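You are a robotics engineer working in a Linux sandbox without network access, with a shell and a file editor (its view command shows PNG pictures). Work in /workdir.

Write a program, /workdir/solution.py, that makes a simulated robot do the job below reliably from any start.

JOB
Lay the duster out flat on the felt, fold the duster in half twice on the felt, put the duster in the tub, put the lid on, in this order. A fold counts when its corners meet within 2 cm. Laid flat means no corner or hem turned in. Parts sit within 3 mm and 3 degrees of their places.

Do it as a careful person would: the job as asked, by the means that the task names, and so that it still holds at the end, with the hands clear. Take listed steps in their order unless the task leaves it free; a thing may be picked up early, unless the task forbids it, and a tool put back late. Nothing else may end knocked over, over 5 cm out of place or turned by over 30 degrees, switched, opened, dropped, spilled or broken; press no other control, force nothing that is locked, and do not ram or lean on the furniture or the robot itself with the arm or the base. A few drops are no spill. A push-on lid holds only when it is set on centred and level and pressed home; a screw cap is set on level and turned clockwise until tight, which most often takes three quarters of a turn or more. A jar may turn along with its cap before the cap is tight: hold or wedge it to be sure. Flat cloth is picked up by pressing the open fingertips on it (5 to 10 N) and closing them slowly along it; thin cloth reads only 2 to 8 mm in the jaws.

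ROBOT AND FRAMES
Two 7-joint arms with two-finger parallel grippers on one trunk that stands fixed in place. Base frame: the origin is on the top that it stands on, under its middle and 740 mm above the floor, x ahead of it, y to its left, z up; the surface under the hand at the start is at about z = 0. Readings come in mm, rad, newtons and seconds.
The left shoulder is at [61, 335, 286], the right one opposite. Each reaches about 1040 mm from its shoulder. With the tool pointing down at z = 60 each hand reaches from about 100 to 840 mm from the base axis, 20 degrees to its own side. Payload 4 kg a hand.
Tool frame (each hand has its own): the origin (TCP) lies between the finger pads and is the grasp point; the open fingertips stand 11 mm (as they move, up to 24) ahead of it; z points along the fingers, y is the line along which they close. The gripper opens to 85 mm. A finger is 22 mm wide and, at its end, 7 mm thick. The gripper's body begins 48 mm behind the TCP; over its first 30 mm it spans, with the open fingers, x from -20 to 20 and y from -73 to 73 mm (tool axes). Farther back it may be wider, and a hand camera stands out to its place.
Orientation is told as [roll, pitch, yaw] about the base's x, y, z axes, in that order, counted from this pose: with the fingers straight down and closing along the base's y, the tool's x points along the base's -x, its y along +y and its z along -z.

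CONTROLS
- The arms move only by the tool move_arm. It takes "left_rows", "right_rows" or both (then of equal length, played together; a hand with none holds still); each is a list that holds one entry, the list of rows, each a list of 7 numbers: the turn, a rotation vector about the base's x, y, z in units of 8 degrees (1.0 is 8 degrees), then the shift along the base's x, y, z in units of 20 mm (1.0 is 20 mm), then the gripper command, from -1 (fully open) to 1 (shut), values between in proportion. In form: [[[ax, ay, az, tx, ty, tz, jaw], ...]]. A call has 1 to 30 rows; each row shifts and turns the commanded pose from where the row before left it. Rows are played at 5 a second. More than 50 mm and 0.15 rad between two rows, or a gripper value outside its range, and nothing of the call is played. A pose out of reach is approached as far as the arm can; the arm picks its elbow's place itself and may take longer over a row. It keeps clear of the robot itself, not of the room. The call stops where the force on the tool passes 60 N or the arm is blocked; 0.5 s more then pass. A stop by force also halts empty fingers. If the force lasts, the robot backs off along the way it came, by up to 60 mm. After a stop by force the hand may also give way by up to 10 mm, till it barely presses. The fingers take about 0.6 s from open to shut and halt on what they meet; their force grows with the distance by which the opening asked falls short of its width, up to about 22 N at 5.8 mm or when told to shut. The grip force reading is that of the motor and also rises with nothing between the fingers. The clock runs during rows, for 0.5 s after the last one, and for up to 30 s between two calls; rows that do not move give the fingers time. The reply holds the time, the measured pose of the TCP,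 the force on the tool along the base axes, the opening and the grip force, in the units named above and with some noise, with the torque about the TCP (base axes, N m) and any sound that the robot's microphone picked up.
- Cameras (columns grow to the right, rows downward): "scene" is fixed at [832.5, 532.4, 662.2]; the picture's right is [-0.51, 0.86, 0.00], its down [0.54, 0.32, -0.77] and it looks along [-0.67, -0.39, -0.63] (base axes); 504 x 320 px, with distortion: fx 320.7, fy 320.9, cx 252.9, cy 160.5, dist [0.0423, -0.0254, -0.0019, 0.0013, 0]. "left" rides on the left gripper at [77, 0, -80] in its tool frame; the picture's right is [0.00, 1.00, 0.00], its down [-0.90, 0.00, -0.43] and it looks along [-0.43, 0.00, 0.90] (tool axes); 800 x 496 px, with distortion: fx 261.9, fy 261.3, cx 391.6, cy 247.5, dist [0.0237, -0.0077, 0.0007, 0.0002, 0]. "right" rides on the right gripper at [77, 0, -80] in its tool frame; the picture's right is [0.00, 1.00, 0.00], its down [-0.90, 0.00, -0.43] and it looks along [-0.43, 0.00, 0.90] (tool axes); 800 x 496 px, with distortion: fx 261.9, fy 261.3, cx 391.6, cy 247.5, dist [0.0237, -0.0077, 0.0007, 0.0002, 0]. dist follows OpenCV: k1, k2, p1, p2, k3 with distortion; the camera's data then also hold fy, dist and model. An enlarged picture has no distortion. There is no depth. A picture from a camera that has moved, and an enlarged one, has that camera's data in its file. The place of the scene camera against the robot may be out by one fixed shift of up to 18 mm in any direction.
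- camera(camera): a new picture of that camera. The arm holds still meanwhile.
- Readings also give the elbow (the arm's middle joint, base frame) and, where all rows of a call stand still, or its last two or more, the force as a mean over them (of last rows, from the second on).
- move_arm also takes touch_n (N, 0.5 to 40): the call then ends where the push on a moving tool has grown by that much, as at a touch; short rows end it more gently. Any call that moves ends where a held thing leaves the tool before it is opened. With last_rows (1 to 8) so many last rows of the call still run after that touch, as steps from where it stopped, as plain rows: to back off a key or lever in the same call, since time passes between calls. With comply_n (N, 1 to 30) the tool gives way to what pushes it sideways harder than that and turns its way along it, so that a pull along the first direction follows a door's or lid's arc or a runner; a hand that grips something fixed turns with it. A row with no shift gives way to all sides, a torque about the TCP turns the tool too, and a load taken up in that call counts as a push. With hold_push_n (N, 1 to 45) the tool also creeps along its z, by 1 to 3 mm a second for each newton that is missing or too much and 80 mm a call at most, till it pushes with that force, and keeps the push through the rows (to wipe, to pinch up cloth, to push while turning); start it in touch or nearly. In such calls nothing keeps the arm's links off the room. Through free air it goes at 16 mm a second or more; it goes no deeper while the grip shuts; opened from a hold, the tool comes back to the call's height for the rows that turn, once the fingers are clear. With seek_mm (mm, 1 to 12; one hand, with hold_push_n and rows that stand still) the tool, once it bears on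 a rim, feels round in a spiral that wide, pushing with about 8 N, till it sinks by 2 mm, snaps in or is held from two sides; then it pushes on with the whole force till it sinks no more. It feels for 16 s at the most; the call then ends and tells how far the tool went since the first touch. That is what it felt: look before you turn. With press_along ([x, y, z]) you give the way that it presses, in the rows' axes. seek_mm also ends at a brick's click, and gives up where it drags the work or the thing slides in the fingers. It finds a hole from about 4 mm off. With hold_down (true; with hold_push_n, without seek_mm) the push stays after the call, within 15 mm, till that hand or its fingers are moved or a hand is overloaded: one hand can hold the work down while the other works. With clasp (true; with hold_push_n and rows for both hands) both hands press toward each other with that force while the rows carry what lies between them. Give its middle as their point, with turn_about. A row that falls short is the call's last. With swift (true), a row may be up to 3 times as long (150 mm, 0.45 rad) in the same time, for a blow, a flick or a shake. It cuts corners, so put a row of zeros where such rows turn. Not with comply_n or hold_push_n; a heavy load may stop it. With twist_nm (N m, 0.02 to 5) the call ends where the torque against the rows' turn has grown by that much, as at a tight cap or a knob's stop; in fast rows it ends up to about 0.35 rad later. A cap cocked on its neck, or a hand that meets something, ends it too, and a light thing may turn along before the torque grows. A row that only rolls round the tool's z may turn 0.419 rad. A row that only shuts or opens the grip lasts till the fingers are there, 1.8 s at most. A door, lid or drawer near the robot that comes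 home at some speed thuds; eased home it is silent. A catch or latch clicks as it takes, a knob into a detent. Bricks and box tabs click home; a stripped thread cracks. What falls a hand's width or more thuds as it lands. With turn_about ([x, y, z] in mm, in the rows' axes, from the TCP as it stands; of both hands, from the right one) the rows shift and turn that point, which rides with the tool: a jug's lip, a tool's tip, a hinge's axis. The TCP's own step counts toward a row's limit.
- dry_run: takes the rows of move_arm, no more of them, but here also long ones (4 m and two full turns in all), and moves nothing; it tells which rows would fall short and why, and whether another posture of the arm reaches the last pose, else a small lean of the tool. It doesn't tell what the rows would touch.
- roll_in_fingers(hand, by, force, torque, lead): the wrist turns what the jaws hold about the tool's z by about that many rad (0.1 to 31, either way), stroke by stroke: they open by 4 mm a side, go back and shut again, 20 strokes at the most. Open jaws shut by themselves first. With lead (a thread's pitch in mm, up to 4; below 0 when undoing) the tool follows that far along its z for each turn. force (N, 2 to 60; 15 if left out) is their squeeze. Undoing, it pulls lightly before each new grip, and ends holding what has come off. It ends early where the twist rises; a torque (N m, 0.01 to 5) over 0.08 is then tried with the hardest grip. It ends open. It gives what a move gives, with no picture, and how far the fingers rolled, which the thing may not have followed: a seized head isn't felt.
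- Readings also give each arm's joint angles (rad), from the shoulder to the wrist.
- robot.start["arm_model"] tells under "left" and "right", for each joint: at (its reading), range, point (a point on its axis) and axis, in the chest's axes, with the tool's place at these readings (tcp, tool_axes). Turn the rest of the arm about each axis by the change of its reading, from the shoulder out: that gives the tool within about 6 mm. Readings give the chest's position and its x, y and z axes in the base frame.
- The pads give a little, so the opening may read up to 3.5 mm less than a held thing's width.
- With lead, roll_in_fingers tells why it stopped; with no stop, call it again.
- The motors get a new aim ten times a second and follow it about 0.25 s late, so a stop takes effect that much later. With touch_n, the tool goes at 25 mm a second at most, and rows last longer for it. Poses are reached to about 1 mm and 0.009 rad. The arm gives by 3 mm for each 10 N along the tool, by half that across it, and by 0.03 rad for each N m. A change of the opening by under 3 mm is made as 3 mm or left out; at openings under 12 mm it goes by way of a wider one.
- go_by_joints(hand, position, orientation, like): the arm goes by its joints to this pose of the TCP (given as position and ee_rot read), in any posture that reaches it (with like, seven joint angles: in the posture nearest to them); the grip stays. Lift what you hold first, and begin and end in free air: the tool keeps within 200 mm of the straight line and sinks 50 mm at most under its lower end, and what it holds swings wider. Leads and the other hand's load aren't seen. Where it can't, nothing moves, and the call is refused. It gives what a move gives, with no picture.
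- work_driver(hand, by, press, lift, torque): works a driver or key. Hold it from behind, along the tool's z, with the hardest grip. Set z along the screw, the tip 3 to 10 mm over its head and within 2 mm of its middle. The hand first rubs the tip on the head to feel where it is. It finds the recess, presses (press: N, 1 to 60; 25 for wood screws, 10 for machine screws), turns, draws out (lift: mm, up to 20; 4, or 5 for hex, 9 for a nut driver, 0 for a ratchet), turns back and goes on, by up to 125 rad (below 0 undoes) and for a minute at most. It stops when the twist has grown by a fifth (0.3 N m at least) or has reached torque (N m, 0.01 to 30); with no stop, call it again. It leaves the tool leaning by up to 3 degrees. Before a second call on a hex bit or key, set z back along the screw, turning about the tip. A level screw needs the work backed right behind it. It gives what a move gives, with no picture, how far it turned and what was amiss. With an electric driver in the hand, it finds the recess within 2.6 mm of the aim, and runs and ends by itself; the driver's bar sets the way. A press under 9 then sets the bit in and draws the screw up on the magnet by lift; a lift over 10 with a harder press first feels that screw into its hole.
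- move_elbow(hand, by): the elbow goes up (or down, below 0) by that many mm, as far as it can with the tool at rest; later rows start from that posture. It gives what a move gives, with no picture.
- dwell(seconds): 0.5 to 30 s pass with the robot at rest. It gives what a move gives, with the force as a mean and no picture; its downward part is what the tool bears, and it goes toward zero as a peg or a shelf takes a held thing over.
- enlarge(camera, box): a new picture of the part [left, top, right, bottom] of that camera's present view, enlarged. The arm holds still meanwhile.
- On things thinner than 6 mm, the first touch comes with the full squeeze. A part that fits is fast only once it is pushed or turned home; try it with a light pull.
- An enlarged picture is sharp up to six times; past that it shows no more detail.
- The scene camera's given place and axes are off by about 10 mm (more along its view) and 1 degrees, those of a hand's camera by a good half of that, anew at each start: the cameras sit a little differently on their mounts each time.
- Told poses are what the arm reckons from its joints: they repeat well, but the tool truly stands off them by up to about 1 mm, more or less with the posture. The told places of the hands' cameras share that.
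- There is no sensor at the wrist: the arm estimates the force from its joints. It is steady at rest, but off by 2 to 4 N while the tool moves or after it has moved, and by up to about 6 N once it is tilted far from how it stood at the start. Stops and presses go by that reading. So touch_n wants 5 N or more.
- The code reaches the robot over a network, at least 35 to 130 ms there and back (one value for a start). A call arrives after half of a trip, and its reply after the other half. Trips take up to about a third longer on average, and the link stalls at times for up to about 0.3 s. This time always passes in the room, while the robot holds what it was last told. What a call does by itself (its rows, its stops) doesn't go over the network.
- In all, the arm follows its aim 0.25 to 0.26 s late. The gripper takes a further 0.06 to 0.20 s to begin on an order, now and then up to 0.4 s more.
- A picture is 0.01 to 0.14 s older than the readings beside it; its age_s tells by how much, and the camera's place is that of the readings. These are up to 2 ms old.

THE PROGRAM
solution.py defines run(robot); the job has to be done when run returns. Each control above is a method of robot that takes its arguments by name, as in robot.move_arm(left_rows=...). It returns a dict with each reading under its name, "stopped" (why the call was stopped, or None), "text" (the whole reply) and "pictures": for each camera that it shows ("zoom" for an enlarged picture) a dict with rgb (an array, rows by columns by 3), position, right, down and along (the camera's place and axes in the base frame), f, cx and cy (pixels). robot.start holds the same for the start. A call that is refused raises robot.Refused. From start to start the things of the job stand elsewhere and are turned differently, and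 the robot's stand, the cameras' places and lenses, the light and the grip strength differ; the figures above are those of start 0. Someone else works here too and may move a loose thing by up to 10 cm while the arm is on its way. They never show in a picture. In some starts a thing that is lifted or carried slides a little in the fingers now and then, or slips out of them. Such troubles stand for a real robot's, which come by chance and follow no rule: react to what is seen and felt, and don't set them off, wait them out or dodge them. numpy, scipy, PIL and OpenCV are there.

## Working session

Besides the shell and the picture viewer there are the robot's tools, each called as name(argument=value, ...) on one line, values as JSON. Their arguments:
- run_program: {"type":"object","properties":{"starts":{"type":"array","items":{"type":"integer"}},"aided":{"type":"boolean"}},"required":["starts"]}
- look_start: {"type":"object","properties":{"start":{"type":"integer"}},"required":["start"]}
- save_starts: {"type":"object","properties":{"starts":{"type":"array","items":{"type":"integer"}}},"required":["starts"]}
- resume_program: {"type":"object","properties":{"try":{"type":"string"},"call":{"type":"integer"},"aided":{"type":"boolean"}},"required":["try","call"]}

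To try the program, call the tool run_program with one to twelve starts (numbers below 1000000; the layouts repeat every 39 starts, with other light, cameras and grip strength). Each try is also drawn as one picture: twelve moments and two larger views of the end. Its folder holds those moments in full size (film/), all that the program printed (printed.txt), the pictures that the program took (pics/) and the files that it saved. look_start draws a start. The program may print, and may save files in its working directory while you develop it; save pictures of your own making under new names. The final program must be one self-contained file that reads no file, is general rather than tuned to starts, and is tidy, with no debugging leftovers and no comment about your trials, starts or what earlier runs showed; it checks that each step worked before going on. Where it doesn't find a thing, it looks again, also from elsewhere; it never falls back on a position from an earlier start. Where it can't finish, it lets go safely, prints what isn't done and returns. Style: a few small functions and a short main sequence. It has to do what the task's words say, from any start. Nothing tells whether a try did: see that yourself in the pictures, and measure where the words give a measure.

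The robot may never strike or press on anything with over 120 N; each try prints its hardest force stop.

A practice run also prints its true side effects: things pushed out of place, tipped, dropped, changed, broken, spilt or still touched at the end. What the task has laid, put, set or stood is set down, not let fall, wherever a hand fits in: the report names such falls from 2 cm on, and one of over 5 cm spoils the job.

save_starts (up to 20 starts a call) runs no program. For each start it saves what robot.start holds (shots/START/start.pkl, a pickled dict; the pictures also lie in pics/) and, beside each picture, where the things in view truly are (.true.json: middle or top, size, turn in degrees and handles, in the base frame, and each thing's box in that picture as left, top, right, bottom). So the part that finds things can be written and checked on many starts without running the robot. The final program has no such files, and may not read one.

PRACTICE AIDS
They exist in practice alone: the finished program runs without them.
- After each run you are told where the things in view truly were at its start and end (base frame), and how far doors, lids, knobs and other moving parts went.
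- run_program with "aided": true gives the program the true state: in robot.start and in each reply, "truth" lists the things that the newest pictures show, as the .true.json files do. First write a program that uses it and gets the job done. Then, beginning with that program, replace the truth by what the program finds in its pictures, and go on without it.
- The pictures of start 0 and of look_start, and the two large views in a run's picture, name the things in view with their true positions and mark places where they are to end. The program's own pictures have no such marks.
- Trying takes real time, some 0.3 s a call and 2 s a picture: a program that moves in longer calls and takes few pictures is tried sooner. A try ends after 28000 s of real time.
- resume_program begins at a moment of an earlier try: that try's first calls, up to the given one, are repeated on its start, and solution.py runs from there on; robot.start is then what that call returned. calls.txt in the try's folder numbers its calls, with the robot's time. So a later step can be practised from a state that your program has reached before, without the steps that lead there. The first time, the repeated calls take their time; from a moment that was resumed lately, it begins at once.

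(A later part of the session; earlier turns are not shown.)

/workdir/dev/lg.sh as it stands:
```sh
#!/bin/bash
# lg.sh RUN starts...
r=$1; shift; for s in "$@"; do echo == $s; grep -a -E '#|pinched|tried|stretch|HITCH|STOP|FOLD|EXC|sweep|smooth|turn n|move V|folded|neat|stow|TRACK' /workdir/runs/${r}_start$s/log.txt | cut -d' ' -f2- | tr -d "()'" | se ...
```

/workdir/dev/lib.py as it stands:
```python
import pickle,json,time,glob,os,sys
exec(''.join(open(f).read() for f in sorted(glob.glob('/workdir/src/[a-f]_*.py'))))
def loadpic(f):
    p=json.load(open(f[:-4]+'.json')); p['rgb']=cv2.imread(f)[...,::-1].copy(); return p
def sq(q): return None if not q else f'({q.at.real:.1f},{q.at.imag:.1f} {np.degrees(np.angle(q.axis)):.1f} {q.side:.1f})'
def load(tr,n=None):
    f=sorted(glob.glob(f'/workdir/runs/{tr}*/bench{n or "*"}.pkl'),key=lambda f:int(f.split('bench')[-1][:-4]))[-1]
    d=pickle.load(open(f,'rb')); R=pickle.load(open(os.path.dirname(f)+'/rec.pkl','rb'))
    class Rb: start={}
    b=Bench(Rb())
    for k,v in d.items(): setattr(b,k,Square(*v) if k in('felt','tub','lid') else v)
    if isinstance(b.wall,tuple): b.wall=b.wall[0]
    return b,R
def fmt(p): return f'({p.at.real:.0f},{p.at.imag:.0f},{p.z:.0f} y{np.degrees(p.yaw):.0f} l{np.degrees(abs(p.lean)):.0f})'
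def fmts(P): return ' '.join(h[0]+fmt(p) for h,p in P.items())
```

View /workdir/view/m.png

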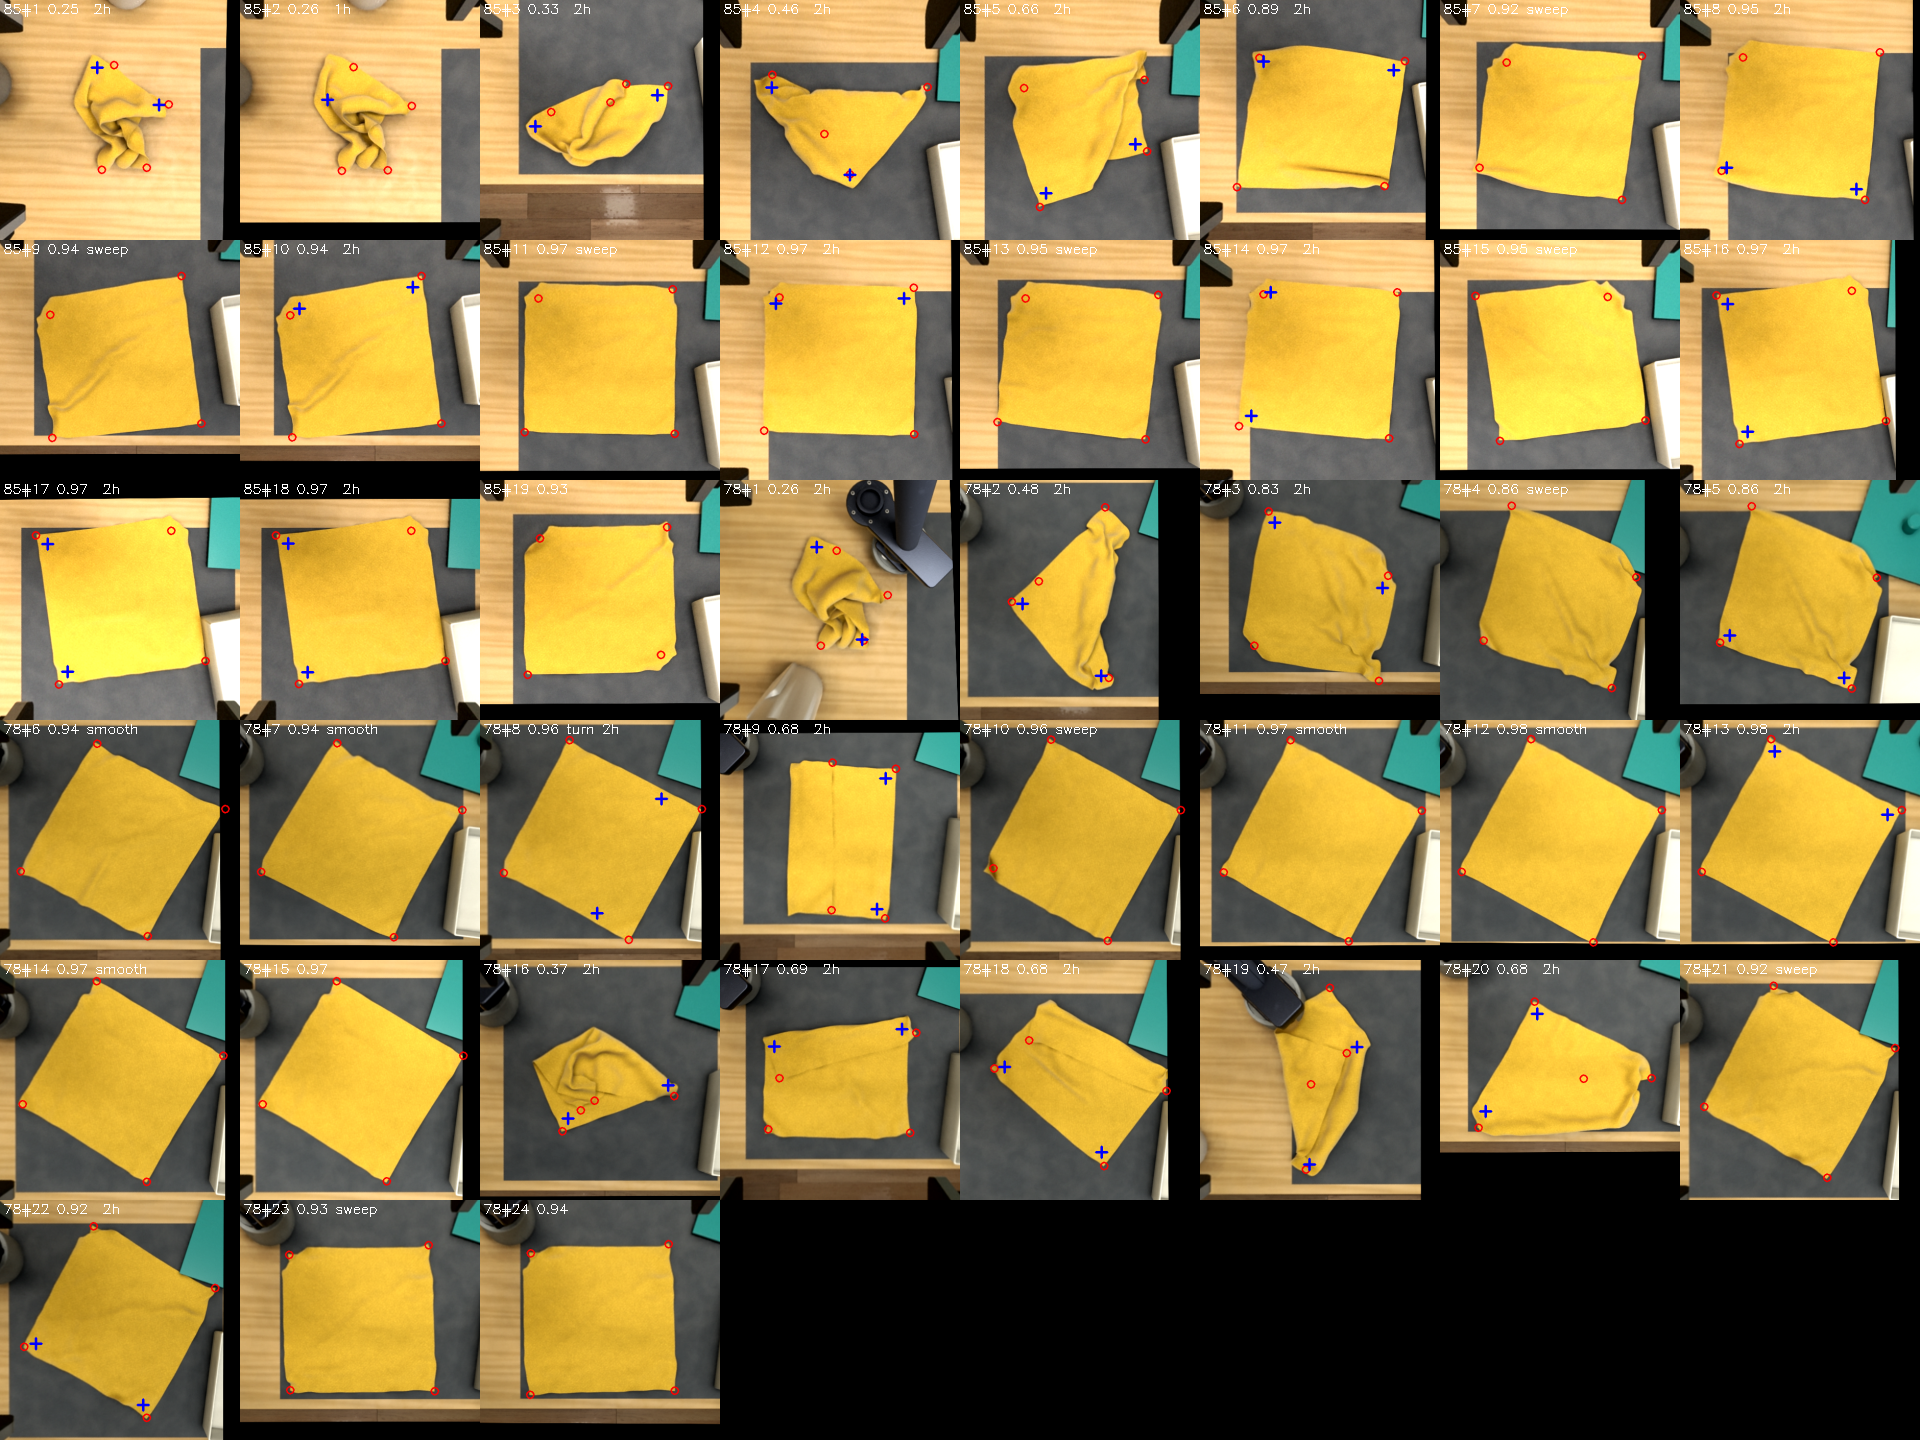

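```bash
cd /workdir && PACK=1 W=240 C=8 python dev/rec.py 132 87,94 && cp view/m.png view/m1.png;  PACK=1 W=240 C=8 python dev/rec.py 132 105,110 && cp view/m.png view/m2.png; PACK=1 W=240 C=8 python dev/rec.py 132 80,83 && cp view/m.png view/m3.png; bash dev/lg.sh 132 78 87 94
```

```text
== 78

#1 n23 t34 0.262 V3 d9.3 39 [l 7.8 r 9.5] tried [r 2.0 l 2.0] st 0 178->266 2.0 2.0 
#2 n54 t107 0.480 V3 d3.2 59 [l 8.2 r 6.6] tried [r 2.0 l 2.3] st 0 178->207 2.3 2.0 
#3 n75 t148 0.829 V3 d4.7 81 [l 7.1 r 6.7] tried [l 2.0 r 1.6] st 0 221->245 2.0 1.6 
#4 n97 t191 0.862 sweep n 97 38 sweep n 97 17 
#5 n116 t220 0.863 V3 d1.8 121 [l 8.2 r 8.4] tried [r 2.0 l 2.0] st 0 221->230 2.0 2.0 
#6 n137 t262 0.940 smooth n 137 
#7 n162 t309 0.945 smooth n 162 
#8 n187 t353 0.963 turn n 187 V3 d0.0 194 [l 7.5 r 7.7] tried [l 9.8 r 2.0] 
#9 n203 t386 0.682 V3 d0.5 208 [l 8.8 r 7.1] tried [r 2.0 l 2.3] st 0 238->245 2.3 2.0 
#10 n224 t423 0.963 sweep n 224 11 
#11 n243 t454 0.971 smooth n 243 
#12 n263 t498 0.981 smooth n 263 
#13 n266 t501 0.981 V3 d0.9 278 [l 5.6 r 8.9] tried [l 2.0 r 2.0] st 1 221->232 2.0 2.0 
#14 n292 t550 0.966 smooth n 292 
#15 n295 t552 0.966 302 [l 5.8 r 7.8] tried [l 2.0 r 2.3] HITCH 315 a corner does not lie 
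#16 n326 t614 0.369 V3 d3.1 332 [l 5.4 r 7.4] tried [r 2.0 l 2.3] st 0 183->198 2.3 2.0 
#17 n348 t654 0.695 V3 d2.4 353 [l 5.9 r 8.0] tried [l 2.3 r 2.3] st 0 229->244 2.3 2.3 
#18 n369 t692 0.677 V3 d1.6 374 [l 7.8 r 7.6] tried [r 2.0 l 1.2] 379 STOP row 6 left hand: held thing left tool st 0 228->248 0.0 2.0 
#19 n393 t734 0.474 V3 d3.9 399 [l 6.2 r 8.7] tried [r 2.3 l 2.3] st 0 235->266 2.3 2.3 
#20 n415 t779 0.677 V3 d3.6 425 [l 10.5 r 8.3] tried [l 2.0 r 2.3] st 0 181->200 2.0 2.0 
#21 n441 t834 0.916 sweep n 441 19 
#22 n460 t861 0.916 V3 d0.9 467 [l 7.2 r 7.3] tried [r 2.0 l 2.0] st 1 214->226 2.0 2.0 
#23 n481 t901 0.932 sweep n 481 12 sweep n 497 18 hitch: left hand HITCH 514 left hand 
#24 n521 t963 0.941 sweep n 521 19 LIMIT 
== 87

#1 n23 t37 0.257 V3 d6.0 HITCH 32 no clear way for right and left arm 
#2 n38 t63 0.266 V3 d16.5 43 [l 8.5] tried [l 1.9] 
#3 n57 t98 0.302 V3 d5.8 62 [l 7.4 r 6.9] tried [r 3.5 l 2.6] st 0 170->266 2.6 3.2 
#4 n77 t140 0.605 V3 d2.3 86 [l 9.4 r 8.6] tried [l 1.9 r 1.6] st 0 179->218 1.9 1.6 
#5 n102 t190 0.929 sweep n 102 14 
#6 n121 t220 0.930 smooth n 121 
#7 n140 t254 0.948 147 [l 7.5 r 10.3] tried [l 1.9 r 1.9] hitch: right hand HITCH 153 right hand 
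#8 n164 t299 0.436 V3 d0.5 174 [l 5.1 r 9.2] tried [r 1.9 l 2.6] st 0 213->267 2.6 1.6 
#9 n192 t349 0.302 V3 d5.0 198 [l 6.7 r 6.6] tried [r 2.9 l 2.6] st 0 268->276 2.6 2.9 
#10 n216 t391 0.317 V3 d3.1 222 [l 6.1 r 6.4] tried [l 2.9 r 1.6] st 0 233->253 2.6 1.6 
#11 n241 t432 0.354 V3 d3.3 247 [l 8.3 r 7.4] tried [l 2.6 r 2.9] st 0 251->266 2.6 2.9 
#12 n265 t474 0.365 V3 d4.0 270 [l 6.4 r 6.4] tried [r 2.6 l 2.6] st 0 263->270 2.6 1.9 
#13 n288 t512 0.414 V3 d7.7 293 [l 5.7 r 6.1] tried [l 2.6 r 1.9] st 0 185->213 2.6 1.9 
#14 n309 t553 0.586 V3 d1.5 314 [l 6.7 r 9.2] tried [r 1.9 l 3.2] st 0 223->246 3.2 1.9 
#15 n330 t592 0.894 sweep n 330 18 sweep n 346 12 
#16 n365 t644 0.898 V3 d1.1 373 [l 6.8 r 8.5] tried [r 1.6 l 1.9] st 0 208->230 1.9 1.6 
#17 n389 t686 0.950 sweep n 389 14 
#18 n409 t723 0.950 smooth n 409 
#19 n435 t767 0.945 sweep n 435 11 
#20 n444 t788 0.945 smooth n 444 
#21 n470 t833 0.949 turn n 470 V3 d0.0 478 [l 7.1 r 6.5] tried [l 1.9 r 1.9] 
#22 n487 t870 0.658 V3 d0.5 492 [l 6.4 r 5.0] tried [r 1.9 l 1.9] st 0 237->248 1.9 1.9 
#23 n508 t908 0.969 smooth n 508 
#24 n527 t940 0.973 534 [l 7.9 r 6.6] tried [l 1.9 r 1.9] hitch: right hand HITCH 540 right hand 
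#25 n551 t984 0.423 V3 d2.6 558 [l 8.6 r 7.3] tried [r 2.6 l 1.6] LIMIT 
== 94

#1 n23 t36 0.239 V3 d5.3 43 [l 6.5 r 10.0] tried [l 2.4 r 2.4] hitch: there is no way to lay duster from this hold [fold_and_stow flatten spread hang] 44 HITCH 44 there is no way to lay dust
#2 n60 t106 0.229 V3 d17.7 65 [l 6.8] tried [l 2.7] 
#3 n76 t142 0.291 V3 d2.8 81 [l 7.2 r 6.4] tried [r 2.4 l 1.9] st 0 208->267 1.9 2.4 
#4 n96 t185 0.513 V3 d3.2 101 [l 7.1 r 6.7] tried [l 2.7 r 1.9] st 0 197->230 2.7 1.9 
#5 n118 t227 0.612 V3 d3.7 123 [l 6.7 r 7.8] tried [l 1.9 r 1.9] st 0 212->227 1.9 1.9 
#6 n139 t264 0.589 V3 d4.0 144 [l 6.5 r 7.6] tried [r 7.3 l 1.9] st 0 177->232 1.9 2.4 
#7 n160 t304 0.902 sweep n 160 20 sweep n 176 11 
#8 n195 t358 0.907 V3 d1.1 202 [l 7.3 r 7.0] tried [l 1.9 r 1.9] st 1 223->233 1.9 1.9 
#9 n216 t394 0.942 smooth n 216 
#10 n247 t452 0.948 sweep n 247 7 
#11 n266 t477 0.950 smooth n 266 
#12 n297 t532 0.940 V3 d1.2 304 [l 5.7 r 7.6] tried [r 1.9 l 1.9] st 1 227->235 1.9 1.9 hitch: there is no way to lay duster from this hold [fold_and_stow flatten spread hang] 308 HITCH 308 
#13 n322 t570 0.404 V3 d8.1 327 [l 6.4 r 7.2] tried [l 2.4 r 3.2] st 0 113->132 2.4 2.7 
#14 n343 t618 0.778 V3 d1.6 348 [l 7.3 r 7.0] tried [r 1.6 l 1.9] st 0 202->230 1.9 1.6 
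#15 n364 t659 0.921 sweep n 364 21 
#16 n383 t690 0.929 V3 d2.1 390 [l 6.9 r 6.4] tried [l 1.9 r 1.9] st 0 207->221 1.9 1.9 
#17 n406 t728 0.931 sweep n 406 21 sweep n 422 35 
#18 n444 t782 0.386 V3 d3.8 449 [l 5.6 r 7.1] tried [l 1.9 r 2.4] st 0 185->228 1.9 2.4 
#19 n465 t822 0.452 V3 d2.8 470 [l 7.0 r 7.2] tried [r 1.6 l 1.9] st 0 205->227 1.9 1.6 
#20 n486 t862 0.928 sweep n 486 15 sweep n 502 21 
#21 n521 t918 0.952 turn n 521 V3 d0.0 528 [l 6.9 r 7.1] tried [l 2.4 r 1.9] 
#22 n537 t955 0.681 sweep n 537 21 553 STOP row 2 left hand: held thing left tool hitch: left hand HITCH 553 left hand 
#23 n560 t986 0.690 V3 d0.5 LIMIT 
```

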